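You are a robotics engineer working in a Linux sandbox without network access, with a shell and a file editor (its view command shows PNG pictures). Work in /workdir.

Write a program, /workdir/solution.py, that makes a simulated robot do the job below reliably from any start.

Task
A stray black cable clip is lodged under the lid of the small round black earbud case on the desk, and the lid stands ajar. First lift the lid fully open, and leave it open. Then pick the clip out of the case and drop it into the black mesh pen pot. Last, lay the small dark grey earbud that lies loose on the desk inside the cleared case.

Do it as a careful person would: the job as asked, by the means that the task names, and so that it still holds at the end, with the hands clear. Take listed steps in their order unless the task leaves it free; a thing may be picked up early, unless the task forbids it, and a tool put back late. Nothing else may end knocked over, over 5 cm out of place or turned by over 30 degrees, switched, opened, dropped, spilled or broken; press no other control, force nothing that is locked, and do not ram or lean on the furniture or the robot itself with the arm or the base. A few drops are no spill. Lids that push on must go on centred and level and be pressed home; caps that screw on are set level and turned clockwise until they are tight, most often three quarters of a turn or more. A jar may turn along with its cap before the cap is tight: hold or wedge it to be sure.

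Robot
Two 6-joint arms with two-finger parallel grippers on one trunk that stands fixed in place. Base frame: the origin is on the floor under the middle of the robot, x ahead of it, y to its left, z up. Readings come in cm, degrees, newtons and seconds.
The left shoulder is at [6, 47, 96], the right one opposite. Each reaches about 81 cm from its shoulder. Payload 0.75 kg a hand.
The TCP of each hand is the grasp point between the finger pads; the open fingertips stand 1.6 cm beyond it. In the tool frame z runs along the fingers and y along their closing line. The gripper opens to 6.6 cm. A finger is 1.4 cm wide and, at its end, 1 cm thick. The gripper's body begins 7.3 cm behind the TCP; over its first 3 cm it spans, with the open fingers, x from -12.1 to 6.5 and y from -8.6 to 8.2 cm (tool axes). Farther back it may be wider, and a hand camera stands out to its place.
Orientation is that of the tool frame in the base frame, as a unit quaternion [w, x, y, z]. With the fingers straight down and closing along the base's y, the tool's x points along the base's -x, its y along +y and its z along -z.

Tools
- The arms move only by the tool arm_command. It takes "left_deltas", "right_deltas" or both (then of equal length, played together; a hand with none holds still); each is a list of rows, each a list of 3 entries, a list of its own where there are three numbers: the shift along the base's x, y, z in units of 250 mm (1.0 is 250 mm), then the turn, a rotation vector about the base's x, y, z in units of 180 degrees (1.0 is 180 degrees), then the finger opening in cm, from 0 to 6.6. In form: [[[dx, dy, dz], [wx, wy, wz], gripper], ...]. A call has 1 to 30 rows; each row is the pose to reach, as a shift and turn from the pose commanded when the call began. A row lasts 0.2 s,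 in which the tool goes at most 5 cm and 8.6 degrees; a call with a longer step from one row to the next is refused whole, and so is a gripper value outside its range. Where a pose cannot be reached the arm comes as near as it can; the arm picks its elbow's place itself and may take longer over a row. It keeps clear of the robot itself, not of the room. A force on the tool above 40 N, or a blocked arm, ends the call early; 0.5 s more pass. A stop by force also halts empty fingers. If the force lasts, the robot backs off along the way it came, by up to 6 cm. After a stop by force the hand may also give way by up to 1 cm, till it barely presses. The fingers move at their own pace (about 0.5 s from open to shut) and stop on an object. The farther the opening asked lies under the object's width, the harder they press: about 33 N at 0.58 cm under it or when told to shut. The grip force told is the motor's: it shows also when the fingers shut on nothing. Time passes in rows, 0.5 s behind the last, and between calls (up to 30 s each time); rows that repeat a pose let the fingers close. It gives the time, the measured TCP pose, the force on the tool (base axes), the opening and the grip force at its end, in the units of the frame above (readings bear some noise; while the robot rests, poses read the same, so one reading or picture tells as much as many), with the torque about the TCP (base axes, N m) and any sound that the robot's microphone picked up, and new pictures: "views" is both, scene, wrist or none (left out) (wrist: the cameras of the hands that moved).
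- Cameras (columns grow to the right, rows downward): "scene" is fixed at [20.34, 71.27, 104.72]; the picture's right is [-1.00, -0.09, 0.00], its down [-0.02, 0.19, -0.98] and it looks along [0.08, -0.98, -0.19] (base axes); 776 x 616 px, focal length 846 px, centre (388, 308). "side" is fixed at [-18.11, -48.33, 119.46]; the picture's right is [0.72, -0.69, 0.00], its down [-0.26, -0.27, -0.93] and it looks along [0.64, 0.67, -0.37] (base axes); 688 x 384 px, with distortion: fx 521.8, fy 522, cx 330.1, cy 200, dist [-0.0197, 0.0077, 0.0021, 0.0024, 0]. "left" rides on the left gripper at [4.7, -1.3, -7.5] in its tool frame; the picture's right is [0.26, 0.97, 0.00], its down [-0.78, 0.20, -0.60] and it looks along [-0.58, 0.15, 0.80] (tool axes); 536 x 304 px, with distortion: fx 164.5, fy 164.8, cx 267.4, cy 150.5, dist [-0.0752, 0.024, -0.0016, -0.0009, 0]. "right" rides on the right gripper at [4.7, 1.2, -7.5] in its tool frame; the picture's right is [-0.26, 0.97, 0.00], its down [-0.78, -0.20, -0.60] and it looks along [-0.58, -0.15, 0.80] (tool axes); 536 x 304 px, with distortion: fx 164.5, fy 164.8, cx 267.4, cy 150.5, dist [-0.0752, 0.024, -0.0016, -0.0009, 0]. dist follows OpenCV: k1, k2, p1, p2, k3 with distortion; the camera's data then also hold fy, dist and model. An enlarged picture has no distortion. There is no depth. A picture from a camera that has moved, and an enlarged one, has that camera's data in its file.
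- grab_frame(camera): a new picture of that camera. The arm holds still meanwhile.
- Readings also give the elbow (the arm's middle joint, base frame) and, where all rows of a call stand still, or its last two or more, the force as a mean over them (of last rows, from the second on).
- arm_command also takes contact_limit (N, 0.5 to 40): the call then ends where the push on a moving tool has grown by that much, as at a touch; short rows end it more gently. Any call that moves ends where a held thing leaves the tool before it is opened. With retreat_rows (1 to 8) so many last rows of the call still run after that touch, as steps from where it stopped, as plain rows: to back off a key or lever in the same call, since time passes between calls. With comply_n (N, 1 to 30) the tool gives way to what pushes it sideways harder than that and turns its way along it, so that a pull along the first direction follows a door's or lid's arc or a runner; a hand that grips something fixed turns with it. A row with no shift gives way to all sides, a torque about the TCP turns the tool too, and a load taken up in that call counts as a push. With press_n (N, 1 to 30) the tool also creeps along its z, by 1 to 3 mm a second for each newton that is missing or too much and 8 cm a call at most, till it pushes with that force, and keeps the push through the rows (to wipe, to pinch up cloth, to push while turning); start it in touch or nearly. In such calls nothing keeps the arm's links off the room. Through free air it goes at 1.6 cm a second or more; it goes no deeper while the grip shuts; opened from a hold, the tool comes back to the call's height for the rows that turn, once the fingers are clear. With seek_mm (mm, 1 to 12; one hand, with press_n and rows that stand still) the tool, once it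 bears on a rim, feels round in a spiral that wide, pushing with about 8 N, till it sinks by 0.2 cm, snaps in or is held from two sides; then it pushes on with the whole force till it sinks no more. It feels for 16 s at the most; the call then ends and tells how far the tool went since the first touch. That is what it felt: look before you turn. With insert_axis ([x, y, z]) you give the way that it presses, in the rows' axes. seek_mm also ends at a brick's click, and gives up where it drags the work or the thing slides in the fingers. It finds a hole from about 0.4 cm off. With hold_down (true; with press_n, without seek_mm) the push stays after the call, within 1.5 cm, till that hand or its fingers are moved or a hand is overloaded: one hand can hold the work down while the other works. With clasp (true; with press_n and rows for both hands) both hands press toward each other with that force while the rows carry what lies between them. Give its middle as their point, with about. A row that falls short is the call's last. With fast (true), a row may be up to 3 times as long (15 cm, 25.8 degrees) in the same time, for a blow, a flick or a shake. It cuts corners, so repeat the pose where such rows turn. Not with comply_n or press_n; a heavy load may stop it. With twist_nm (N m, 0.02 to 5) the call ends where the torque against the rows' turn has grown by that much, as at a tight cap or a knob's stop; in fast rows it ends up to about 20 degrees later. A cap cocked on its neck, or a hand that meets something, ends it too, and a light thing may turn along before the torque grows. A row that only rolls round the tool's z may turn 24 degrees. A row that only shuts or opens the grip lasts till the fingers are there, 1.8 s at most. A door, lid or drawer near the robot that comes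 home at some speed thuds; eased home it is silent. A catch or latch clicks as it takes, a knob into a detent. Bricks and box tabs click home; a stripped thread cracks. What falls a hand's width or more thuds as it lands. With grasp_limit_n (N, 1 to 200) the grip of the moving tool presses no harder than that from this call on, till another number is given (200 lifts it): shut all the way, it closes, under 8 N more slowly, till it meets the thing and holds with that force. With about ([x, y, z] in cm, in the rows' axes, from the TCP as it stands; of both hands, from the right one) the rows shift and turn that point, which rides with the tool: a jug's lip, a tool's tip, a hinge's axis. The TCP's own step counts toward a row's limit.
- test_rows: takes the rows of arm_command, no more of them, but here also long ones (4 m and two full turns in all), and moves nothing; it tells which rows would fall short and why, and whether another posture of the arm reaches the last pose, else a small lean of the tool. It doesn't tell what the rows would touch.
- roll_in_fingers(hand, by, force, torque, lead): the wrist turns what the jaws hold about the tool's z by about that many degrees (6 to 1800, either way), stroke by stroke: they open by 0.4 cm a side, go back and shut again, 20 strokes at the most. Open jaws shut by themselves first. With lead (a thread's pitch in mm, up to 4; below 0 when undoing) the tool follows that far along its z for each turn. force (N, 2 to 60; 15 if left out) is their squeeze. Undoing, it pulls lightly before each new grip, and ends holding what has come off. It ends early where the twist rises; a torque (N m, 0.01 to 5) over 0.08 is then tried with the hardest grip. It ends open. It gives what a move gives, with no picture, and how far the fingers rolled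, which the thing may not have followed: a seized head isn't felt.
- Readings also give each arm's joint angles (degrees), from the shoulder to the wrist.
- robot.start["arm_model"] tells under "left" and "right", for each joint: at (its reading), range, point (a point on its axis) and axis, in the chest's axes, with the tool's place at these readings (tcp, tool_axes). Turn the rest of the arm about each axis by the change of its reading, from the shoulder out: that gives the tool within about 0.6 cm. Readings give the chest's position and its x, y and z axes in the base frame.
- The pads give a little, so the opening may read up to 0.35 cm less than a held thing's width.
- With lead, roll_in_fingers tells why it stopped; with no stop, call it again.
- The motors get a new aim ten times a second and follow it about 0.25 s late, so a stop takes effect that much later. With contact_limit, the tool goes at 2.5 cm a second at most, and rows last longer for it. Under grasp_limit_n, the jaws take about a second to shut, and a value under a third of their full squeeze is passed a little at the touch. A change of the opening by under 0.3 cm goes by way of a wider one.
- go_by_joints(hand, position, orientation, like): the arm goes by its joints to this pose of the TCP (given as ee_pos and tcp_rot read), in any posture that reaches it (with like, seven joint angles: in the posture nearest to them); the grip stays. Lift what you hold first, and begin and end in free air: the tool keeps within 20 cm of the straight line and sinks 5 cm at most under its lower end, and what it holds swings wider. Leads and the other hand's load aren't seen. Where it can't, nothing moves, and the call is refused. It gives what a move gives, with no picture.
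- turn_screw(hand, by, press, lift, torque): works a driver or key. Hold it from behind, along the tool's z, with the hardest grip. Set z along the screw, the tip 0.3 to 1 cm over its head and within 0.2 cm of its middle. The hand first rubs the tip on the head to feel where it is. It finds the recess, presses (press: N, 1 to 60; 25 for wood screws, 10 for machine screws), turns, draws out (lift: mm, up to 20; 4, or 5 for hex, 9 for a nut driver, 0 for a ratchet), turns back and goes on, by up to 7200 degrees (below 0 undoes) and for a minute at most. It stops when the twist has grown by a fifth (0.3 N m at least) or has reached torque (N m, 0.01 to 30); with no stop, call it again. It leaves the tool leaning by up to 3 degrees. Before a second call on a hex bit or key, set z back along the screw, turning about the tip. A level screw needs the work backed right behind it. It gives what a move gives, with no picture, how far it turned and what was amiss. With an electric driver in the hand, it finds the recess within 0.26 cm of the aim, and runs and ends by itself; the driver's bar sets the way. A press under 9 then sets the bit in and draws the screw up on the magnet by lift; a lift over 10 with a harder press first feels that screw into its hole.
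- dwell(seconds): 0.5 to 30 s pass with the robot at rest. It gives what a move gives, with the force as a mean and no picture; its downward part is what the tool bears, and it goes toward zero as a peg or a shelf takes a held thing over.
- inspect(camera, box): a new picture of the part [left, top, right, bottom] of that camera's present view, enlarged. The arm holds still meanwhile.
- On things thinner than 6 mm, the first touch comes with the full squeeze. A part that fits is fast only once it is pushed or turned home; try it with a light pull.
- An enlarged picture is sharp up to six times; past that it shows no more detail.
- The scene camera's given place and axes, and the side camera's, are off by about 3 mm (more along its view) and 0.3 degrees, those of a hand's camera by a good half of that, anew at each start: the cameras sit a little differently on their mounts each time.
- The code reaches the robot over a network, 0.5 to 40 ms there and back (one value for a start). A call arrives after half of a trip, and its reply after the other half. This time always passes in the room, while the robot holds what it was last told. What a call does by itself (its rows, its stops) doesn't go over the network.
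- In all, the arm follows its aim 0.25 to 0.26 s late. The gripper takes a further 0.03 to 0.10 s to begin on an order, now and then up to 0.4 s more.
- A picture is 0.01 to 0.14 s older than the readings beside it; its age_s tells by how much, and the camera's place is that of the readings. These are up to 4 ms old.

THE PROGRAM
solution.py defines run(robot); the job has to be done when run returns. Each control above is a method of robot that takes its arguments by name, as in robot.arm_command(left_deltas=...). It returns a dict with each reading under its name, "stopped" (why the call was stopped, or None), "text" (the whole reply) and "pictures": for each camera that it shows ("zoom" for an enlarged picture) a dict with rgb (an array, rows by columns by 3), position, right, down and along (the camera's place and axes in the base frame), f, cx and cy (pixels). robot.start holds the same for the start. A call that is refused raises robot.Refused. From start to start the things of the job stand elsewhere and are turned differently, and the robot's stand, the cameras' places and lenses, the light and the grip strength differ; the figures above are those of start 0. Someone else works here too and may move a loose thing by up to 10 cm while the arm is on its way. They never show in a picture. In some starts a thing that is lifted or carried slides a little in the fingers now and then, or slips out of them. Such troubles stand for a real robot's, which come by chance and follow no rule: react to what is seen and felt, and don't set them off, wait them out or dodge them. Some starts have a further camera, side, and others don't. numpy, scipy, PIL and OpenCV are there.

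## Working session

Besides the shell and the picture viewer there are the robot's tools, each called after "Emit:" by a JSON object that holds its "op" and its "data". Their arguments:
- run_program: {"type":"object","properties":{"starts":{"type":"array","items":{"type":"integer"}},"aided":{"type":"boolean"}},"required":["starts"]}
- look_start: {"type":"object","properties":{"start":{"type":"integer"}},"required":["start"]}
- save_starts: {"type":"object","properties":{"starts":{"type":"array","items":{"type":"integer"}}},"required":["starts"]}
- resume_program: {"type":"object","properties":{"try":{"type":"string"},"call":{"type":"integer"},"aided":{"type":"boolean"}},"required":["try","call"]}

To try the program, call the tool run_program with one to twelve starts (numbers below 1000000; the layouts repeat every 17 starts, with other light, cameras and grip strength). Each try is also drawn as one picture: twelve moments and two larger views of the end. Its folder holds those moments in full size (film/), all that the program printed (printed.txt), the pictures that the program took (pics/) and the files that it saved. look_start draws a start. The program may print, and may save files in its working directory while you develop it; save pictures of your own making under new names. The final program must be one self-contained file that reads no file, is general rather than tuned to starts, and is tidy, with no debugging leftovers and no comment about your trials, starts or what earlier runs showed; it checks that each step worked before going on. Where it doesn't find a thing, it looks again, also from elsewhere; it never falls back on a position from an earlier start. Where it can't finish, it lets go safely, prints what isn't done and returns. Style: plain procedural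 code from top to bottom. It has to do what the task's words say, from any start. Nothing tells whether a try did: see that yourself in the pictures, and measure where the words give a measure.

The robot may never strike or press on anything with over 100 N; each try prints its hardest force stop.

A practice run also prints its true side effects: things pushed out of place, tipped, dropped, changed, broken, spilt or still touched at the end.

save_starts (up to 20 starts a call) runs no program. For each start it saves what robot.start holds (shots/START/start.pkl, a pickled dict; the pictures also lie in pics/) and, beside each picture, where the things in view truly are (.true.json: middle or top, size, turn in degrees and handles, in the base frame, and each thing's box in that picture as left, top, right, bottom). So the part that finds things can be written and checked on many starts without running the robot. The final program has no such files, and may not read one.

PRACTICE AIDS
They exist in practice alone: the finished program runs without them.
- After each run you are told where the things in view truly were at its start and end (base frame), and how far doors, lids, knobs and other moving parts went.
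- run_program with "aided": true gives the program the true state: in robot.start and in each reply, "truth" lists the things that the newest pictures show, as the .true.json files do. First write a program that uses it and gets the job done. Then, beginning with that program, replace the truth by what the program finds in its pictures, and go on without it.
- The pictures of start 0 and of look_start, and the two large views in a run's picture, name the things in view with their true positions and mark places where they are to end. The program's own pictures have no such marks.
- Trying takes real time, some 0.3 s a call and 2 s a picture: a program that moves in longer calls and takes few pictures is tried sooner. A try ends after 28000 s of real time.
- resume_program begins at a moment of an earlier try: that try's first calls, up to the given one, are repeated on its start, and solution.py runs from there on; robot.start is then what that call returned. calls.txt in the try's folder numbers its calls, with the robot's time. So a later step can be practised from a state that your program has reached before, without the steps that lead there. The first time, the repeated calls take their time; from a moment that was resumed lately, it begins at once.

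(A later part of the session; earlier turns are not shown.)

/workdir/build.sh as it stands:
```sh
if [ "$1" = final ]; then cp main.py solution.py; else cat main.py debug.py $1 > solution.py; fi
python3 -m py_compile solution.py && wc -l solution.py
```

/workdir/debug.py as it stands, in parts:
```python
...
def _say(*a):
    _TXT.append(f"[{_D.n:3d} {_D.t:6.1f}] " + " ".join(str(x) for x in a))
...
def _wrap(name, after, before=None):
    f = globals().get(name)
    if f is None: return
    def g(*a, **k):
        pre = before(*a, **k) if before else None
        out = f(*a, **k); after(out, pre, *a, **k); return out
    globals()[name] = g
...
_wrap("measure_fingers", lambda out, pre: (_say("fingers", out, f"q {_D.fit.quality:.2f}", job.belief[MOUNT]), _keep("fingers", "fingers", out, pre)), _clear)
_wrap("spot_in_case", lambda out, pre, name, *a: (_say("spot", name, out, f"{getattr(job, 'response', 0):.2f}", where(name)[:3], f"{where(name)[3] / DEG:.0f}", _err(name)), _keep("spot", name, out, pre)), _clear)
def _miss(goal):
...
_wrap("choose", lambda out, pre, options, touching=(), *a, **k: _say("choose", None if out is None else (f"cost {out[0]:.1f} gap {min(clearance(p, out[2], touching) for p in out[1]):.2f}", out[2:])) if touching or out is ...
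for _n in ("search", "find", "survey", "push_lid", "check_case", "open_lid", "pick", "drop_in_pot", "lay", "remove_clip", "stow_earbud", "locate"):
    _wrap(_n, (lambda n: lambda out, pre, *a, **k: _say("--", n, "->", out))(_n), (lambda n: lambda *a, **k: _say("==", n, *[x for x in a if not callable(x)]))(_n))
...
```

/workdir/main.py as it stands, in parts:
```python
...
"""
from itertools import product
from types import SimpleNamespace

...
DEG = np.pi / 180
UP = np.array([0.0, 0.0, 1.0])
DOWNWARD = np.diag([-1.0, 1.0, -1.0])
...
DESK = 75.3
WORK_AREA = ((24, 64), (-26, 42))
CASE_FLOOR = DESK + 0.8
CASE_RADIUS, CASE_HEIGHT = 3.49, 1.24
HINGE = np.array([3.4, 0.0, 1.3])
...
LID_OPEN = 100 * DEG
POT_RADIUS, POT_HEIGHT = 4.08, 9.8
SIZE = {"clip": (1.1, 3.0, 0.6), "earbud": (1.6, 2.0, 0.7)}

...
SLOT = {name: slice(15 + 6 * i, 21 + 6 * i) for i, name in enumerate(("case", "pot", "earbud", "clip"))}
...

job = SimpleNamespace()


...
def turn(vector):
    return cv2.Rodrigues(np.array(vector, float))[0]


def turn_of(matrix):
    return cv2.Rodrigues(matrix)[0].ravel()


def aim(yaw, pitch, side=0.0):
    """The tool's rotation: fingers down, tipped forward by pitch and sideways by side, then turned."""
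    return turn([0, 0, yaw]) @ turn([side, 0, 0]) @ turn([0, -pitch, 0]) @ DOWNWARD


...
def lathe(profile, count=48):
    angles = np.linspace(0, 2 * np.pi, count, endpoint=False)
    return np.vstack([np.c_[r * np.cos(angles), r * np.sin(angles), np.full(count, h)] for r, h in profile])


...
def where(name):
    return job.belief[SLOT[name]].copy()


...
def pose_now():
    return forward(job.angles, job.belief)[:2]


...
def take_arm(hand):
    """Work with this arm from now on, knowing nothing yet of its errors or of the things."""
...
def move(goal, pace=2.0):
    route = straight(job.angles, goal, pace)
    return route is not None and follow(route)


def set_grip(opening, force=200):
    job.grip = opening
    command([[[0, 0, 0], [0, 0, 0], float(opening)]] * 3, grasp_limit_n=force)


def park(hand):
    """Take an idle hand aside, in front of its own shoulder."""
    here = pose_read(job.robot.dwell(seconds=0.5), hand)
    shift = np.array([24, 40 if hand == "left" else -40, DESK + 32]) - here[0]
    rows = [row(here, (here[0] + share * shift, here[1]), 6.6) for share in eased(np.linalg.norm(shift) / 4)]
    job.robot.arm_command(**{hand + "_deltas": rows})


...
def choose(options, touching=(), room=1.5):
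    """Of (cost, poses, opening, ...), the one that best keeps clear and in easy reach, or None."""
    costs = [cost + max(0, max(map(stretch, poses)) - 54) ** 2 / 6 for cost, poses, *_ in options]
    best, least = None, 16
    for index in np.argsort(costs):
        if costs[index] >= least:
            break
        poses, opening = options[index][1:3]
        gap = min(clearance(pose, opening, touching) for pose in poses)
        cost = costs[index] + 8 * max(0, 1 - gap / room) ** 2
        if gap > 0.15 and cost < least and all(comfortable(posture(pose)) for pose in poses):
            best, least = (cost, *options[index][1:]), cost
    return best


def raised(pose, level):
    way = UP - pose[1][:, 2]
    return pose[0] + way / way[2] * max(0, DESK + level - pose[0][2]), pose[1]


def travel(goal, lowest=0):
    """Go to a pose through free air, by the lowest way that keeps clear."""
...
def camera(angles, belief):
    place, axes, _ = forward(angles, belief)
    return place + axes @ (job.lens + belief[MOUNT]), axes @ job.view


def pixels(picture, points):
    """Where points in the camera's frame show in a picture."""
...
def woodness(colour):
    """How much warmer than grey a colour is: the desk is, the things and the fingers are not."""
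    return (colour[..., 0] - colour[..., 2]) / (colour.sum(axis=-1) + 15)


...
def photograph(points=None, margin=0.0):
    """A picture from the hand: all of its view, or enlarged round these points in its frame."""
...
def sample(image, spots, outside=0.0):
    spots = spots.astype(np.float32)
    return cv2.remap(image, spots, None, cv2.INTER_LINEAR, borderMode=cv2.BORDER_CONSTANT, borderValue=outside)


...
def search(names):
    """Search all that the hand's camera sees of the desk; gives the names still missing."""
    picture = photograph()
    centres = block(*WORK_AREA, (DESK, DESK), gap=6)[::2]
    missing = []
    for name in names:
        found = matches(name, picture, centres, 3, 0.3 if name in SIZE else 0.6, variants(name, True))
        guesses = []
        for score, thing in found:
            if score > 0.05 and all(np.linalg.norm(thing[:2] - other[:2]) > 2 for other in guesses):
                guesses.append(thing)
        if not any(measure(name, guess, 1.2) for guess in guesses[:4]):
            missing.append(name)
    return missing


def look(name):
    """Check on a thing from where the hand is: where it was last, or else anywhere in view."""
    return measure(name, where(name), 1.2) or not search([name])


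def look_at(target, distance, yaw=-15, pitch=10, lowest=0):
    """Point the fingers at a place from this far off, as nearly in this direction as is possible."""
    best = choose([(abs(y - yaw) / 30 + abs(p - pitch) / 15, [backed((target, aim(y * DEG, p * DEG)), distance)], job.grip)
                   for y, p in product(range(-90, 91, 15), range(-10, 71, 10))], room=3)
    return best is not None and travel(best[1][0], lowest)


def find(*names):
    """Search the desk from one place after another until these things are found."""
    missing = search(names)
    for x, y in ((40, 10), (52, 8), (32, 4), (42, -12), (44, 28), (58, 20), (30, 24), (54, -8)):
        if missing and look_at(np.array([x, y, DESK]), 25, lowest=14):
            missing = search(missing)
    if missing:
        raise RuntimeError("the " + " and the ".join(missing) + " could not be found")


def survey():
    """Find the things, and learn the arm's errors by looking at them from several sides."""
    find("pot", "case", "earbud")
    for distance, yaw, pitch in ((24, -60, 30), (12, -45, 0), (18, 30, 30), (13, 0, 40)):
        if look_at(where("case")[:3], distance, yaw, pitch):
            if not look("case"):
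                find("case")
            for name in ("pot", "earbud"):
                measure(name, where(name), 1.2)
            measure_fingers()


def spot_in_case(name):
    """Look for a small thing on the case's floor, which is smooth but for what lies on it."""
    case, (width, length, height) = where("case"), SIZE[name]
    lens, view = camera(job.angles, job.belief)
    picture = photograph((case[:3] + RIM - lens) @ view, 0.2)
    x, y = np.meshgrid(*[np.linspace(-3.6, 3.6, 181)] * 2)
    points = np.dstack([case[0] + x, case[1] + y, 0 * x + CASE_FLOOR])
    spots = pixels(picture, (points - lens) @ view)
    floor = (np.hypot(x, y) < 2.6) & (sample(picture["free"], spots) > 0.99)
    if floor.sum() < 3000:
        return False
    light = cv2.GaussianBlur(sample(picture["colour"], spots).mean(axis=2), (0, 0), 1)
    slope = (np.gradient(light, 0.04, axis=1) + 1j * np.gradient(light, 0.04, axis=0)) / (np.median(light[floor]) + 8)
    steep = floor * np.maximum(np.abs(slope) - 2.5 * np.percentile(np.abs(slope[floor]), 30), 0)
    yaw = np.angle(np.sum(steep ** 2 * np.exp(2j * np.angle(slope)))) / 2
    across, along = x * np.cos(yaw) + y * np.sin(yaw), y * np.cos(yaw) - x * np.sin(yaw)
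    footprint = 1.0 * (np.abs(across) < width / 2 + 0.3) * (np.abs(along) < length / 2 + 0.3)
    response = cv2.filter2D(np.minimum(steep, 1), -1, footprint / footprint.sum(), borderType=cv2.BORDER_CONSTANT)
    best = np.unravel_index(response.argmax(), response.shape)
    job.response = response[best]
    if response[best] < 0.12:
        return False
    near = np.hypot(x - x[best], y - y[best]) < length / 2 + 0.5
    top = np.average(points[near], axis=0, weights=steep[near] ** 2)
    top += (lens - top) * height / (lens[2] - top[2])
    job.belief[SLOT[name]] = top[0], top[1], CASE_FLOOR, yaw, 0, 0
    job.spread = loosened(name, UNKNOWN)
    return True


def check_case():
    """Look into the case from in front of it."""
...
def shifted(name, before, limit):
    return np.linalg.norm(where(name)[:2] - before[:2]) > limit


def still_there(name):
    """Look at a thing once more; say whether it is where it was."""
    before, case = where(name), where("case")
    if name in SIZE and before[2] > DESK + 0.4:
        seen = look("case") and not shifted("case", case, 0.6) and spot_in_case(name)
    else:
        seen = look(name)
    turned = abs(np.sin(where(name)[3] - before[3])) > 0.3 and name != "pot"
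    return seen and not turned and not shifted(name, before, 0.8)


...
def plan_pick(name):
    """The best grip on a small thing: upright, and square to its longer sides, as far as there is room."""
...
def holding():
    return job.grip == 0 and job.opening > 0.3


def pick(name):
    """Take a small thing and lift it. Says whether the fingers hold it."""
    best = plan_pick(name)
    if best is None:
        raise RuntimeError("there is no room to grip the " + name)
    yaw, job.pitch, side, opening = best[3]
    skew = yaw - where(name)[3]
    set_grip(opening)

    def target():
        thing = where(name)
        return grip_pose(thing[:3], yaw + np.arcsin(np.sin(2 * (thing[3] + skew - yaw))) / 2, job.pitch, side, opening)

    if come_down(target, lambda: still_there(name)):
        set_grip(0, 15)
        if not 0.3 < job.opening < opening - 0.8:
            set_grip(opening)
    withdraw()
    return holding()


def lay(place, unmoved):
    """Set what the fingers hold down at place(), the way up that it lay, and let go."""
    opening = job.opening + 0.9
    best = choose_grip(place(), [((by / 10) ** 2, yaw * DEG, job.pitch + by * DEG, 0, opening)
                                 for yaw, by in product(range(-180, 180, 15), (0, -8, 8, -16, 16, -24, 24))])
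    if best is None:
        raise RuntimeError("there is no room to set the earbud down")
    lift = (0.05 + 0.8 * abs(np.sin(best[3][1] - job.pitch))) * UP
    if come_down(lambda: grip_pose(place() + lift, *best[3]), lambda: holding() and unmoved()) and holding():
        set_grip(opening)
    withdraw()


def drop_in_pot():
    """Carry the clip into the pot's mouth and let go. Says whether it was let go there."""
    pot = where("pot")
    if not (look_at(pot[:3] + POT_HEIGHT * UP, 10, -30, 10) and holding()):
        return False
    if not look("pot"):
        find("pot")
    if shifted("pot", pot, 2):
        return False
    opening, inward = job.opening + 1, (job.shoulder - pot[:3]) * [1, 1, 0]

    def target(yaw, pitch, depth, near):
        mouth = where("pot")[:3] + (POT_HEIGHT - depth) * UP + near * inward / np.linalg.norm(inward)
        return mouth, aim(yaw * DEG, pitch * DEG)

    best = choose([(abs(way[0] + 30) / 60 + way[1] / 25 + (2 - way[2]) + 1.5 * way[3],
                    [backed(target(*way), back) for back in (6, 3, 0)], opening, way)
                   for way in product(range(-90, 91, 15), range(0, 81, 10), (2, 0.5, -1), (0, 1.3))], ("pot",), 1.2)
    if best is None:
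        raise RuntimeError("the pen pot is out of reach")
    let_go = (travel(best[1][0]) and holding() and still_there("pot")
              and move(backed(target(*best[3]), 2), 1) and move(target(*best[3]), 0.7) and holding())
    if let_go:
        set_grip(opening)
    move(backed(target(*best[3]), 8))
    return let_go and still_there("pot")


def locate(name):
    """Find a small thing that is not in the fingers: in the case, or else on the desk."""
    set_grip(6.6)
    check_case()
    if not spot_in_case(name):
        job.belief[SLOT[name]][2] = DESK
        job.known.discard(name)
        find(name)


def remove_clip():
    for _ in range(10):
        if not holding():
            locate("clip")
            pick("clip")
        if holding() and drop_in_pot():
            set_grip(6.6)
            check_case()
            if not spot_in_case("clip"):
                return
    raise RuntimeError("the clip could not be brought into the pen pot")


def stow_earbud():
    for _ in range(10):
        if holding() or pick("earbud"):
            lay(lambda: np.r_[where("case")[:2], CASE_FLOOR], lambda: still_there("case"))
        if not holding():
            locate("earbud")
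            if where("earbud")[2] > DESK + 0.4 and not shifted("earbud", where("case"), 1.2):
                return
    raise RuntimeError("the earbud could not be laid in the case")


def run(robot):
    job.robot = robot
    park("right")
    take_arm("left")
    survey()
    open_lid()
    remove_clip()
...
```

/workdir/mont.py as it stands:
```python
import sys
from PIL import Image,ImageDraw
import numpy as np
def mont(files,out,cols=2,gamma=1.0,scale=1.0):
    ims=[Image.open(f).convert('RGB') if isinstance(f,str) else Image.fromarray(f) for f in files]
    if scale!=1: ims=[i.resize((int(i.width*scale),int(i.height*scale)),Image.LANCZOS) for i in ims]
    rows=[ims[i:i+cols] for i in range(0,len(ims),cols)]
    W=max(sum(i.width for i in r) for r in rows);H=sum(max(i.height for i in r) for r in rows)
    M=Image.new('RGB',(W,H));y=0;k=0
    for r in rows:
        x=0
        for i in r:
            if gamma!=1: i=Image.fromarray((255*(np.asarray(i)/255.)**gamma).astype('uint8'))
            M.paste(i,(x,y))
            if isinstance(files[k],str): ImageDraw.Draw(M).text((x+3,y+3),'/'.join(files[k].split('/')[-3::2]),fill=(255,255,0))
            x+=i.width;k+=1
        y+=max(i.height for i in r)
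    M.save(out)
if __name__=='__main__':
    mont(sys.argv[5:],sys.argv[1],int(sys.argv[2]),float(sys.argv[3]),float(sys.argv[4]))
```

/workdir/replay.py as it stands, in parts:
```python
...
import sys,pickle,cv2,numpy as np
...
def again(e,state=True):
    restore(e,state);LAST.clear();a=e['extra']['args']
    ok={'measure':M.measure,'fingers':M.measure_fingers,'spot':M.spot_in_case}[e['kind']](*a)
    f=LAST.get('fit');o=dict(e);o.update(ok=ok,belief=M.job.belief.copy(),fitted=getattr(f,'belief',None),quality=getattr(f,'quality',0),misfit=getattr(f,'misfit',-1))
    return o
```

View /tmp/a.png

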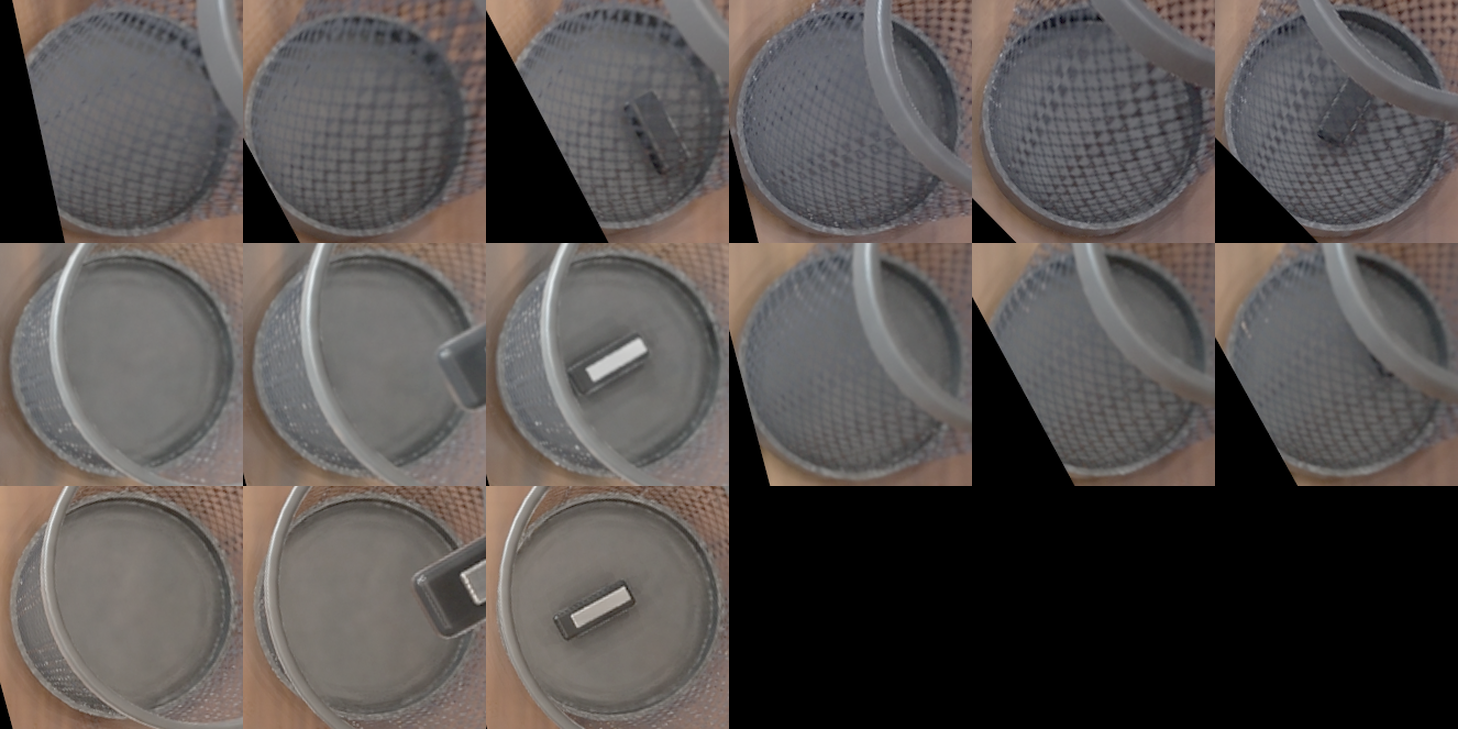

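```bash
cd /workdir; python3 - <<'E'
s=open('main.py').read()
def rep(a,b,n=1):
    global s
    assert s.count(a)==n,(a,s.count(a))
    s=s.replace(a,b)
rep('''from itertools import product
''','''from contextlib import suppress
from itertools import product
''')
rep('''SIZE = {"clip"''','''HOLLOW = {"case": (2.65, 0.8, CASE_HEIGHT), "pot": (3.35, 0.4, POT_HEIGHT)}  # clear radius, floor, mouth
SIZE = {"clip"''')
rep('''    best, least = None, 16
''','''    best, least = None, HOPELESS
''')
rep('''job = SimpleNamespace()
''','''# The cost from which on a pose is too cramped or too far off to try.
HOPELESS = 16

job = SimpleNamespace()
''')
a=s.index('def find(*names):');b=s.index('def survey():')
s=s[:a]+'''def look_down(lens):
    """Hold the camera at this place so that it sees straight down."""
    ways = [aim(yaw * DEG, pitch * DEG) for yaw, pitch in product(range(-180, 180, 20), range(-68, 0, 10))]
    best = choose([(np.linalg.norm(turn_of(axes @ DOWNWARD)) / 2, [(lens - axes @ job.lens, axes)], job.grip)
                   for axes in ways], room=3)
    return best is not None and travel(best[1][0])


def find(*names):
    """Search the desk from one place after another, aslant and then from above. Says whether all were found."""
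    last = where(names[0])[:2] if where(names[0])[2] else np.array([40, 8])
    places = sorted(SEARCH_PLACES, key=lambda place: np.linalg.norm(place - last))
    missing = search(names)
    for from_above, (x, y) in product((False, True), places):
        if not missing:
            break
        place = np.array([x, y, DESK])
        if look_down(place + 27 * UP) if from_above else look_at(place, 25, lowest=14):
            missing = search(missing)
    return not missing


def need(*names):
    if not find(*names):
        raise RuntimeError("could not find the " + " or the ".join(names))


'''+s[b:]
rep('''WORK_AREA = ((24, 64), (-26, 42))
''','''WORK_AREA = ((24, 64), (-26, 42))
SEARCH_PLACES = ((40, 10), (52, 8), (32, 4), (42, -12), (44, 28), (54, 20), (31, 24), (54, -8))
''')
rep('''    find("pot", "case", "earbud")''','''    need("pot", "case", "earbud")''')
rep('''find("case")''','''need("case")''',2)
rep('''find("pot")''','''need("pot")''')
rep('''            if score > 0.05 and all(np.linalg.norm(thing[:2] - other[:2]) > 2 for other in guesses):
''','''            taken = guesses + [where(other) for other in job.known - {name, "clip"}]
            if score > 0.05 and all(np.linalg.norm(thing[:2] - other[:2]) > 2 for other in taken):
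''')
a=s.index('def spot_in_case(name):');b=s.index('    light = cv2.GaussianBlur(sample(picture["colour"], spots)')
s=s[:a]+'''def spot_in(holder, name):
    """Look for a small thing on the floor of the case or the pot, which is smooth but for what lies on it."""
    (radius, bottom, mouth), (width, length, height) = HOLLOW[holder], SIZE[name]
    middle, (lens, view) = where(holder)[:3], camera(job.angles, job.belief)
    picture = photograph((middle + lathe([(radius, bottom)]) - lens) @ view, 1)
    x, y = np.meshgrid(*[np.linspace(-3.6, 3.6, 181)] * 2)
    points = middle + np.dstack([x, y, 0 * x + bottom])
    entries = points + (lens - points) * (mouth - bottom) / (lens[2] - DESK - bottom) - middle
    spots = pixels(picture, (points - lens) @ view)
    floor = np.maximum(np.hypot(x, y), np.hypot(entries[..., 0], entries[..., 1])) < radius
    floor &= sample(picture["free"], spots) > 0.99
    if floor.sum() < 3000:
        return False
'''+s[b:]
rep('top[0], top[1], CASE_FLOOR, yaw, 0, 0','top[0], top[1], DESK + bottom, yaw, 0, 0')
rep('''and spot_in_case(name)
''','''and spot_in("case", name)
''')
a=s.index('def locate(name):')
s=s[:a]+'''def locate(name):
    """Find a small thing that is not in the fingers: in the open case, or else on the desk."""
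    set_grip(6.6)
    check_case()
    job.known.discard(name)
    if where("case")[4] > 60 * DEG and spot_in("case", name):
        return True
    job.belief[SLOT[name]][2] = DESK
    return find(name)


# ---------------------------------------------------------------- the job

def barred():
    """Whether the earbud will be much harder to reach once the lid is open."""
    case, costs = where("case"), []
    for state in (np.r_[case[:3] + turn(case[3] * UP)[:, 0], case[3], LID_OPEN, 0], case):
        job.belief[SLOT["case"]] = state
        costs.append((plan_pick("earbud") or [HOPELESS])[0])
    return costs[0] > max(7, costs[1] + 2)


def bare_spot():
    """A bare place on the desk beside the case."""
    case = where("case")
    look_at(case[:3], 18, case[3] / DEG - 15)
    picture, options = photograph(), []
    lens, view = camera(job.angles, job.belief)
    for distance, angle in product((8.5, 11), range(-150, 151, 20)):
        spot = case[:3] + distance * turn((case[3] + angle * DEG) * UP)[:, 0]
        patch = pixels(picture, (spot + lathe([(1, 0), (2, 0), (3, 0)]) - lens) @ view)[None]
        crowding = 11 - np.linalg.norm(spot - where("pot")[:3])
        if abs(angle) > 60 and spot[0] > 33 and crowding < 0:
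            bare = np.mean(woodness(sample(picture["colour"], patch)) > 0.06)
            options.append((np.linalg.norm(spot - where("earbud")[:3]) + 100 * (1 - bare), *spot))
    if not options:
        raise RuntimeError("there is no bare place beside the case")
    return np.array(min(options)[1:])


def make_way():
    """Lay the earbud aside first if the open lid would bar the way to it."""
    for _ in range(5):
        if not barred():
            return
        spot = bare_spot()
        if pick("earbud"):
            for _ in range(3):
                if holding():
                    lay(lambda: spot, lambda: True)
            job.belief[SLOT["earbud"]][:2] = spot[:2]
        if holding() or not locate("earbud"):
            raise RuntimeError("the earbud could not be laid aside")


def seen_in_pot():
    set_grip(6.6)
    return look_down(where("pot")[:3] + (POT_HEIGHT + 14) * UP) and look("pot") and spot_in("pot", "clip")


def remove_clip():
    let_go = False
    for _ in range(10):
        if not holding():
            if locate("clip"):
                pick("clip")
            elif let_go or seen_in_pot():
                return
            else:
                raise RuntimeError("could not find the clip")
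        let_go = holding() and drop_in_pot()
        if let_go and seen_in_pot():
            return
    raise RuntimeError("the clip could not be brought into the pen pot")


def stow_earbud():
    for _ in range(10):
        if holding() or pick("earbud"):
            lay(lambda: np.r_[where("case")[:2], CASE_FLOOR], lambda: still_there("case"))
        if not holding():
            if not locate("earbud"):
                raise RuntimeError("could not find the earbud")
            if where("earbud")[2] > DESK + 0.4 and not shifted("earbud", where("case"), 1.2):
                return
    raise RuntimeError("the earbud could not be laid in the case")


def retire():
    """Put back whatever is still held, and take the hand up and clear."""
    if holding():
        with suppress(RuntimeError):
            lay(lambda: job.taken_from, lambda: True)
    if holding():
        set_grip(job.opening + 1)
    move(raised(pose_now(), 18))


def run(robot):
    job.robot = robot
    undone = ["open the lid", "drop the clip into the pen pot", "lay the earbud in the case", "leave the lid open"]
    take_arm("left")
    try:
        park("right")
        survey()
        make_way()
        for step in (open_lid, remove_clip, stow_earbud, open_lid):
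            step()
            undone.pop(0)
    except (RuntimeError, robot.Refused) as trouble:
        print(f"Stopped: {trouble}. Not done: {'; '.join(undone)}.")
    with suppress(robot.Refused):
        retire()
'''
rep('''    skew = yaw - where(name)[3]
''','''    skew, job.taken_from = yaw - where(name)[3], where(name)[:3]
''')
rep('there is no room to set the earbud down','there is no room to set down what is held')
open('main.py','w').write(s)
d=open('debug.py').read()
d=d.replace('''_wrap("spot_in_case", lambda out, pre, name, *a: (_say("spot", name,''','''_wrap("spot_in", lambda out, pre, holder, name: (_say("spot", holder, name,''')
d=d.replace('"locate"):','"locate", "make_way", "barred", "bare_spot", "seen_in_pot"):')
open('debug.py','w').write(d)
r=open('replay.py').read().replace('M.spot_in_case','M.spot_in');open('replay.py','w').write(r)
E
sh build.sh; python3 -m pyflakes main.py 2>/dev/null
```

```text
1113 solution.py
```

Emit:
{"op": "run_program", "data": {"starts": [4,7,14], "aided": true}}

```text
start 4: the program ran to its end; ended at 298 s after 163 calls; force stops 0; side effects: none; picture: runs/013_start4/film.png
truly, at the start (base frame, cm): earbud case lid middle [45.6, 15.0, 78.8], turned to 24.8 degrees (shut 0.0, open 100.0); cable clip middle [44.9, 15.0, 76.4], turned -90.0 degrees; pen pot middle [40.1, 3.7, 80.2], turned -179.0 degrees; left earbud middle [52.5, 14.0, 75.6], turned -103.0 degrees; earbud case well top [44.9, 15.0, 76.1], turned -100.0 degrees; bench side speaker power button middle [57.2, -22.1, 96.8], slid to -0.0 (shut 0.0, open 0.2); jack adapter middle [68.9, 22.7, 91.9], turned -40.0 degrees; clear pen middle [57.7, 34.8, 76.3], turned -68.0 degrees; laptop second ctrl key middle [47.8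, 51.9, 76.6], slid to -0.0 (shut 0.0, open 0.1); earbud case middle [44.9, 15.0, 75.9], turned -90.0 degrees; monitor screen middle [72.8, 18.6, 108.2], turned to -0.0 degrees (shut 0.0, open 16.0); red video plug middle [54.6, 47.2, 76.0], turned 42.0 degrees; laptop fn key middle [45.6, 54.4, 76.6], slid to -0.0 (shut 0.0, open 0.1); laptop second shift key middle [48.7, 53.7, 76.6], slid to -0.0 (shut 0.0, open 0.1); bench side speaker level knob middle [51.1, -36.2, 97.0], turned to 135.0 degrees (shut 0.0, open 270.0); laptop enter key middle [50.4, 54.6, 76.6], slid to -0.0 (shut 0.0, open 0.1)
truly, at the end (base frame, cm): earbud case lid middle [50.9, 15.1, 79.8], turned to 100.0 degrees (shut 0.0, open 100.0); cable clip middle [39.9, 3.8, 76.0], turned 149.0 degrees; pen pot middle [40.1, 3.7, 80.2], turned -179.0 degrees; left earbud middle [48.7, 23.5, 75.6], turned 59.0 degrees; earbud case well top [46.1, 15.3, 76.1], turned -102.0 degrees; jack adapter middle [68.9, 22.7, 91.9], turned -40.0 degrees; earbud case middle [46.1, 15.3, 75.9], turned -92.0 degrees; clear pen button middle [60.6, 27.6, 76.8], slid to -0.0 (shut 0.0, open 0.4); sticky note pad middle [59.6, 26.8, 75.7], turned -87.0 degrees; usb adapter middle [68.7, 15.4, 91.8], turned -98.0 degrees; clear pen middle [57.7, 34.8, 76.3], turned -68.0 degrees; volume knob middle [64.6, 12.7, 77.8], turned to 0.0 degrees (shut 0.0, open 270.0); monitor screen middle [72.8, 18.6, 108.2], turned to -0.0 degrees (shut 0.0, open 16.0); monitor middle [75.0, 18.3, 100.3], turned -88.0 degrees; usb hub middle [67.0, 36.1, 75.9], turned -93.0 degrees; red video lead middle [72.9, 29.4, 80.2]
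truly, parts that move: earbud case lid turns from 0 (shut) to 100 (open) degrees: 24.8 at the start, 24.8 to 100 on the way, 100 at the end; bench side speaker power button slides from 0 (shut) to 2 (open) mm: -0 at the start, -0 to -0 on the way, -0 at the end; laptop second ctrl key slides from 0 (shut) to 1 (open) mm: -0 at the start, -0 to -0 on the way, -0 at the end; monitor screen turns from 0 (shut) to 16 (open) degrees: -0 at the start, -0 to -0 on the way, -0 at the end; laptop fn key slides from 0 (shut) to 1 (open) mm: -0 at the start, -0 to -0 on the way, -0 at the end; laptop second shift key slides from 0 (shut) to 1 (open) mm: -0 at the start, -0 to -0 on the way, -0 at the end; bench side speaker level knob turns from 0 (shut) to 270 (open) degrees: 135 at the start, 135 to 135 on the way, 135 at the end; laptop enter key slides from 0 (shut) to 1 (open) mm: -0 at the start, -0 to -0 on the way, -0 at the end
Stopped: the earbud could not be laid in the case. Not done: lay the earbud in the case; leave the lid open.

start 7: the program ran to its end; ended at 249 s after 130 calls; force stops 0; side effects: none; picture: runs/013_start7/film.png
truly, at the start (base frame, cm): earbud case lid middle [45.7, 17.2, 78.8], turned to 24.8 degrees (shut 0.0, open 100.0); cable clip middle [45.0, 17.2, 76.4], turned -90.0 degrees; pen pot middle [45.9, 7.6, 80.2], turned 3.0 degrees; left earbud middle [55.2, 9.9, 75.6], turned 133.0 degrees; earbud case well top [45.0, 17.2, 76.1], turned -100.0 degrees; laptop fn key middle [50.6, 44.4, 76.6], slid to -0.0 (shut 0.0, open 0.1); laptop second alt key middle [48.7, 46.5, 76.6], slid to -0.0 (shut 0.0, open 0.1); laptop second ctrl key middle [52.8, 41.9, 76.6], slid to -0.0 (shut 0.0, open 0.1); laptop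 slash key middle [51.4, 46.3, 76.6], slid to -0.0 (shut 0.0, open 0.1); laptop full stop key middle [50.1, 47.7, 76.6], slid to -0.0 (shut 0.0, open 0.1); laptop second shift key middle [53.7, 43.7, 76.6], slid to -0.0 (shut 0.0, open 0.1); earbud case middle [45.0, 17.2, 75.9], turned -90.0 degrees; laptop comma key middle [48.9, 49.1, 76.6], slid to -0.0 (shut 0.0, open 0.1); laptop space key middle [44.0, 51.8, 76.6], slid to -0.0 (shut 0.0, open 0.1); laptop letter m key middle [47.6, 50.5, 76.6], slid to -0.0 (shut 0.0, open 0.1); laptop letter n key middle [46.4, 51.9, 76.6], slid to -0.0 (shut 0.0, open 0.1)
truly, at the end (base frame, cm): earbud case lid middle [50.9, 16.8, 79.8], turned to 100.0 degrees (shut 0.0, open 100.0); cable clip middle [50.8, -2.8, 76.0], turned 154.0 degrees; pen pot middle [49.9, -1.0, 80.2], turned 5.0 degrees; left earbud middle [45.7, 17.0, 76.4], turned -137.0 degrees; earbud case well top [46.1, 17.1, 76.1], turned -104.0 degrees; earbud case middle [46.1, 17.1, 75.9], turned -94.0 degrees; clear pen middle [62.7, 24.8, 76.3], turned -68.0 degrees; sticky note pad middle [64.6, 16.8, 75.7], turned -87.0 degrees; clear pen button middle [65.6, 17.6, 76.8], slid to -0.0 (shut 0.0, open 0.4); jack adapter middle [73.8, 12.7, 91.9], turned -40.0 degrees; red video plug middle [59.6, 37.2, 76.0], turned 42.0 degrees; laptop second ctrl key middle [52.8, 41.9, 76.6], slid to -0.0 (shut 0.0, open 0.1); laptop fn key middle [50.6, 44.4, 76.6], slid to -0.0 (shut 0.0, open 0.1); usb adapter middle [73.7, 5.4, 91.8], turned -98.0 degrees; laptop second shift key middle [53.7, 43.7, 76.6], slid to -0.0 (shut 0.0, open 0.1); laptop second alt key middle [48.7, 46.5, 76.6], slid to -0.0 (shut 0.0, open 0.1)
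truly, parts that move: earbud case lid turns from 0 (shut) to 100 (open) degrees: 24.8 at the start, 24.8 to 100 on the way, 100 at the end; laptop fn key slides from 0 (shut) to 1 (open) mm: -0 at the start, -0 to -0 on the way, -0 at the end; laptop second alt key slides from 0 (shut) to 1 (open) mm: -0 at the start, -0 to -0 on the way, -0 at the end; laptop second ctrl key slides from 0 (shut) to 1 (open) mm: -0 at the start, -0 to -0 on the way, -0 at the end; laptop slash key slides from 0 (shut) to 1 (open) mm: -0 at the start, -0 to -0 on the way, -0 at the end; laptop full stop key slides from 0 (shut) to 1 (open) mm: -0 at the start, -0 to -0 on the way, -0 at the end; laptop second shift key slides from 0 (shut) to 1 (open) mm: -0 at the start, -0 to -0 on the way, -0 at the end; laptop comma key slides from 0 (shut) to 1 (open) mm: -0 at the start, -0 to -0 on the way, -0 at the end

start 14: the program ran to its end; ended at 220 s after 128 calls; force stops 0; side effects: none; picture: runs/013_start14/film.png
truly, at the start (base frame, cm): earbud case lid middle [40.7, 26.0, 78.8], turned to 24.8 degrees (shut 0.0, open 100.0); cable clip middle [40.0, 26.0, 76.4], turned -90.0 degrees; pen pot middle [35.0, 8.0, 80.2], turned 101.0 degrees; left earbud middle [46.9, 25.9, 75.6], turned -1.0 degrees; earbud case well top [40.0, 26.0, 76.1], turned -100.0 degrees; earbud case middle [40.0, 26.0, 75.9], turned -90.0 degrees; laptop fn key middle [45.6, 49.4, 76.6], slid to -0.0 (shut 0.0, open 0.1); laptop second alt key middle [43.7, 51.5, 76.6], slid to -0.0 (shut 0.0, open 0.1); laptop second ctrl key middle [47.8, 46.9, 76.6], slid to -0.0 (shut 0.0, open 0.1); laptop slash key middle [46.4, 51.3, 76.6], slid to -0.0 (shut 0.0, open 0.1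); laptop second shift key middle [48.7, 48.7, 76.6], slid to -0.0 (shut 0.0, open 0.1); laptop full stop key middle [45.1, 52.7, 76.6], slid to -0.0 (shut 0.0, open 0.1); laptop comma key middle [43.9, 54.1, 76.6], slid to -0.0 (shut 0.0, open 0.1); laptop space key middle [39.0, 56.8, 76.6], slid to -0.0 (shut 0.0, open 0.1); laptop letter m key middle [42.6, 55.5, 76.6], slid to -0.0 (shut 0.0, open 0.1); laptop letter n key middle [41.4, 57.0, 76.6], slid to -0.0 (shut 0.0, open 0.1)
truly, at the end (base frame, cm): earbud case lid middle [45.7, 26.0, 79.8], turned to 100.0 degrees (shut 0.0, open 100.0); cable clip middle [35.2, 8.4, 76.0], turned 147.0 degrees; pen pot middle [35.0, 8.0, 80.2], turned 101.0 degrees; left earbud middle [41.0, 25.9, 76.4], turned 87.0 degrees; earbud case well top [40.9, 26.2, 76.1], turned -102.0 degrees; earbud case middle [40.9, 26.2, 75.9], turned -92.0 degrees; clear pen middle [57.7, 29.8, 76.3], turned -68.0 degrees; laptop second ctrl key middle [47.8, 46.9, 76.6], slid to -0.0 (shut 0.0, open 0.1); sticky note pad middle [59.6, 21.8, 75.7], turned -87.0 degrees; red video plug middle [54.6, 42.2, 76.0], turned 42.0 degrees; bench side speaker level knob middle [51.1, -41.2, 97.0], turned to 135.0 degrees (shut 0.0, open 270.0); laptop fn key middle [45.6, 49.4, 76.6], slid to -0.0 (shut 0.0, open 0.1); laptop second shift key middle [48.7, 48.7, 76.6], slid to -0.0 (shut 0.0, open 0.1); laptop second alt key middle [43.7, 51.5, 76.6], slid to -0.0 (shut 0.0, open 0.1); jack adapter middle [68.8, 17.7, 91.9], turned -40.0 degrees; laptop enter key middle [50.4, 49.6, 76.6], slid to -0.0 (shut 0.0, open 0.1)
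truly, parts that move: earbud case lid turns from 0 (shut) to 100 (open) degrees: 24.8 at the start, 24.8 to 100 on the way, 100 at the end; laptop fn key slides from 0 (shut) to 1 (open) mm: -0 at the start, -0 to -0 on the way, -0 at the end; laptop second alt key slides from 0 (shut) to 1 (open) mm: -0 at the start, -0 to -0 on the way, -0 at the end; laptop second ctrl key slides from 0 (shut) to 1 (open) mm: -0 at the start, -0 to -0 on the way, -0 at the end; laptop slash key slides from 0 (shut) to 1 (open) mm: -0 at the start, -0 to -0 on the way, -0 at the end; laptop second shift key slides from 0 (shut) to 1 (open) mm: -0 at the start, -0 to -0 on the way, -0 at the end; laptop full stop key slides from 0 (shut) to 1 (open) mm: -0 at the start, -0 to -0 on the way, -0 at the end; laptop comma key slides from 0 (shut) to 1 (open) mm: -0 at the start, -0 to -0 on the way, -0 at the end
```

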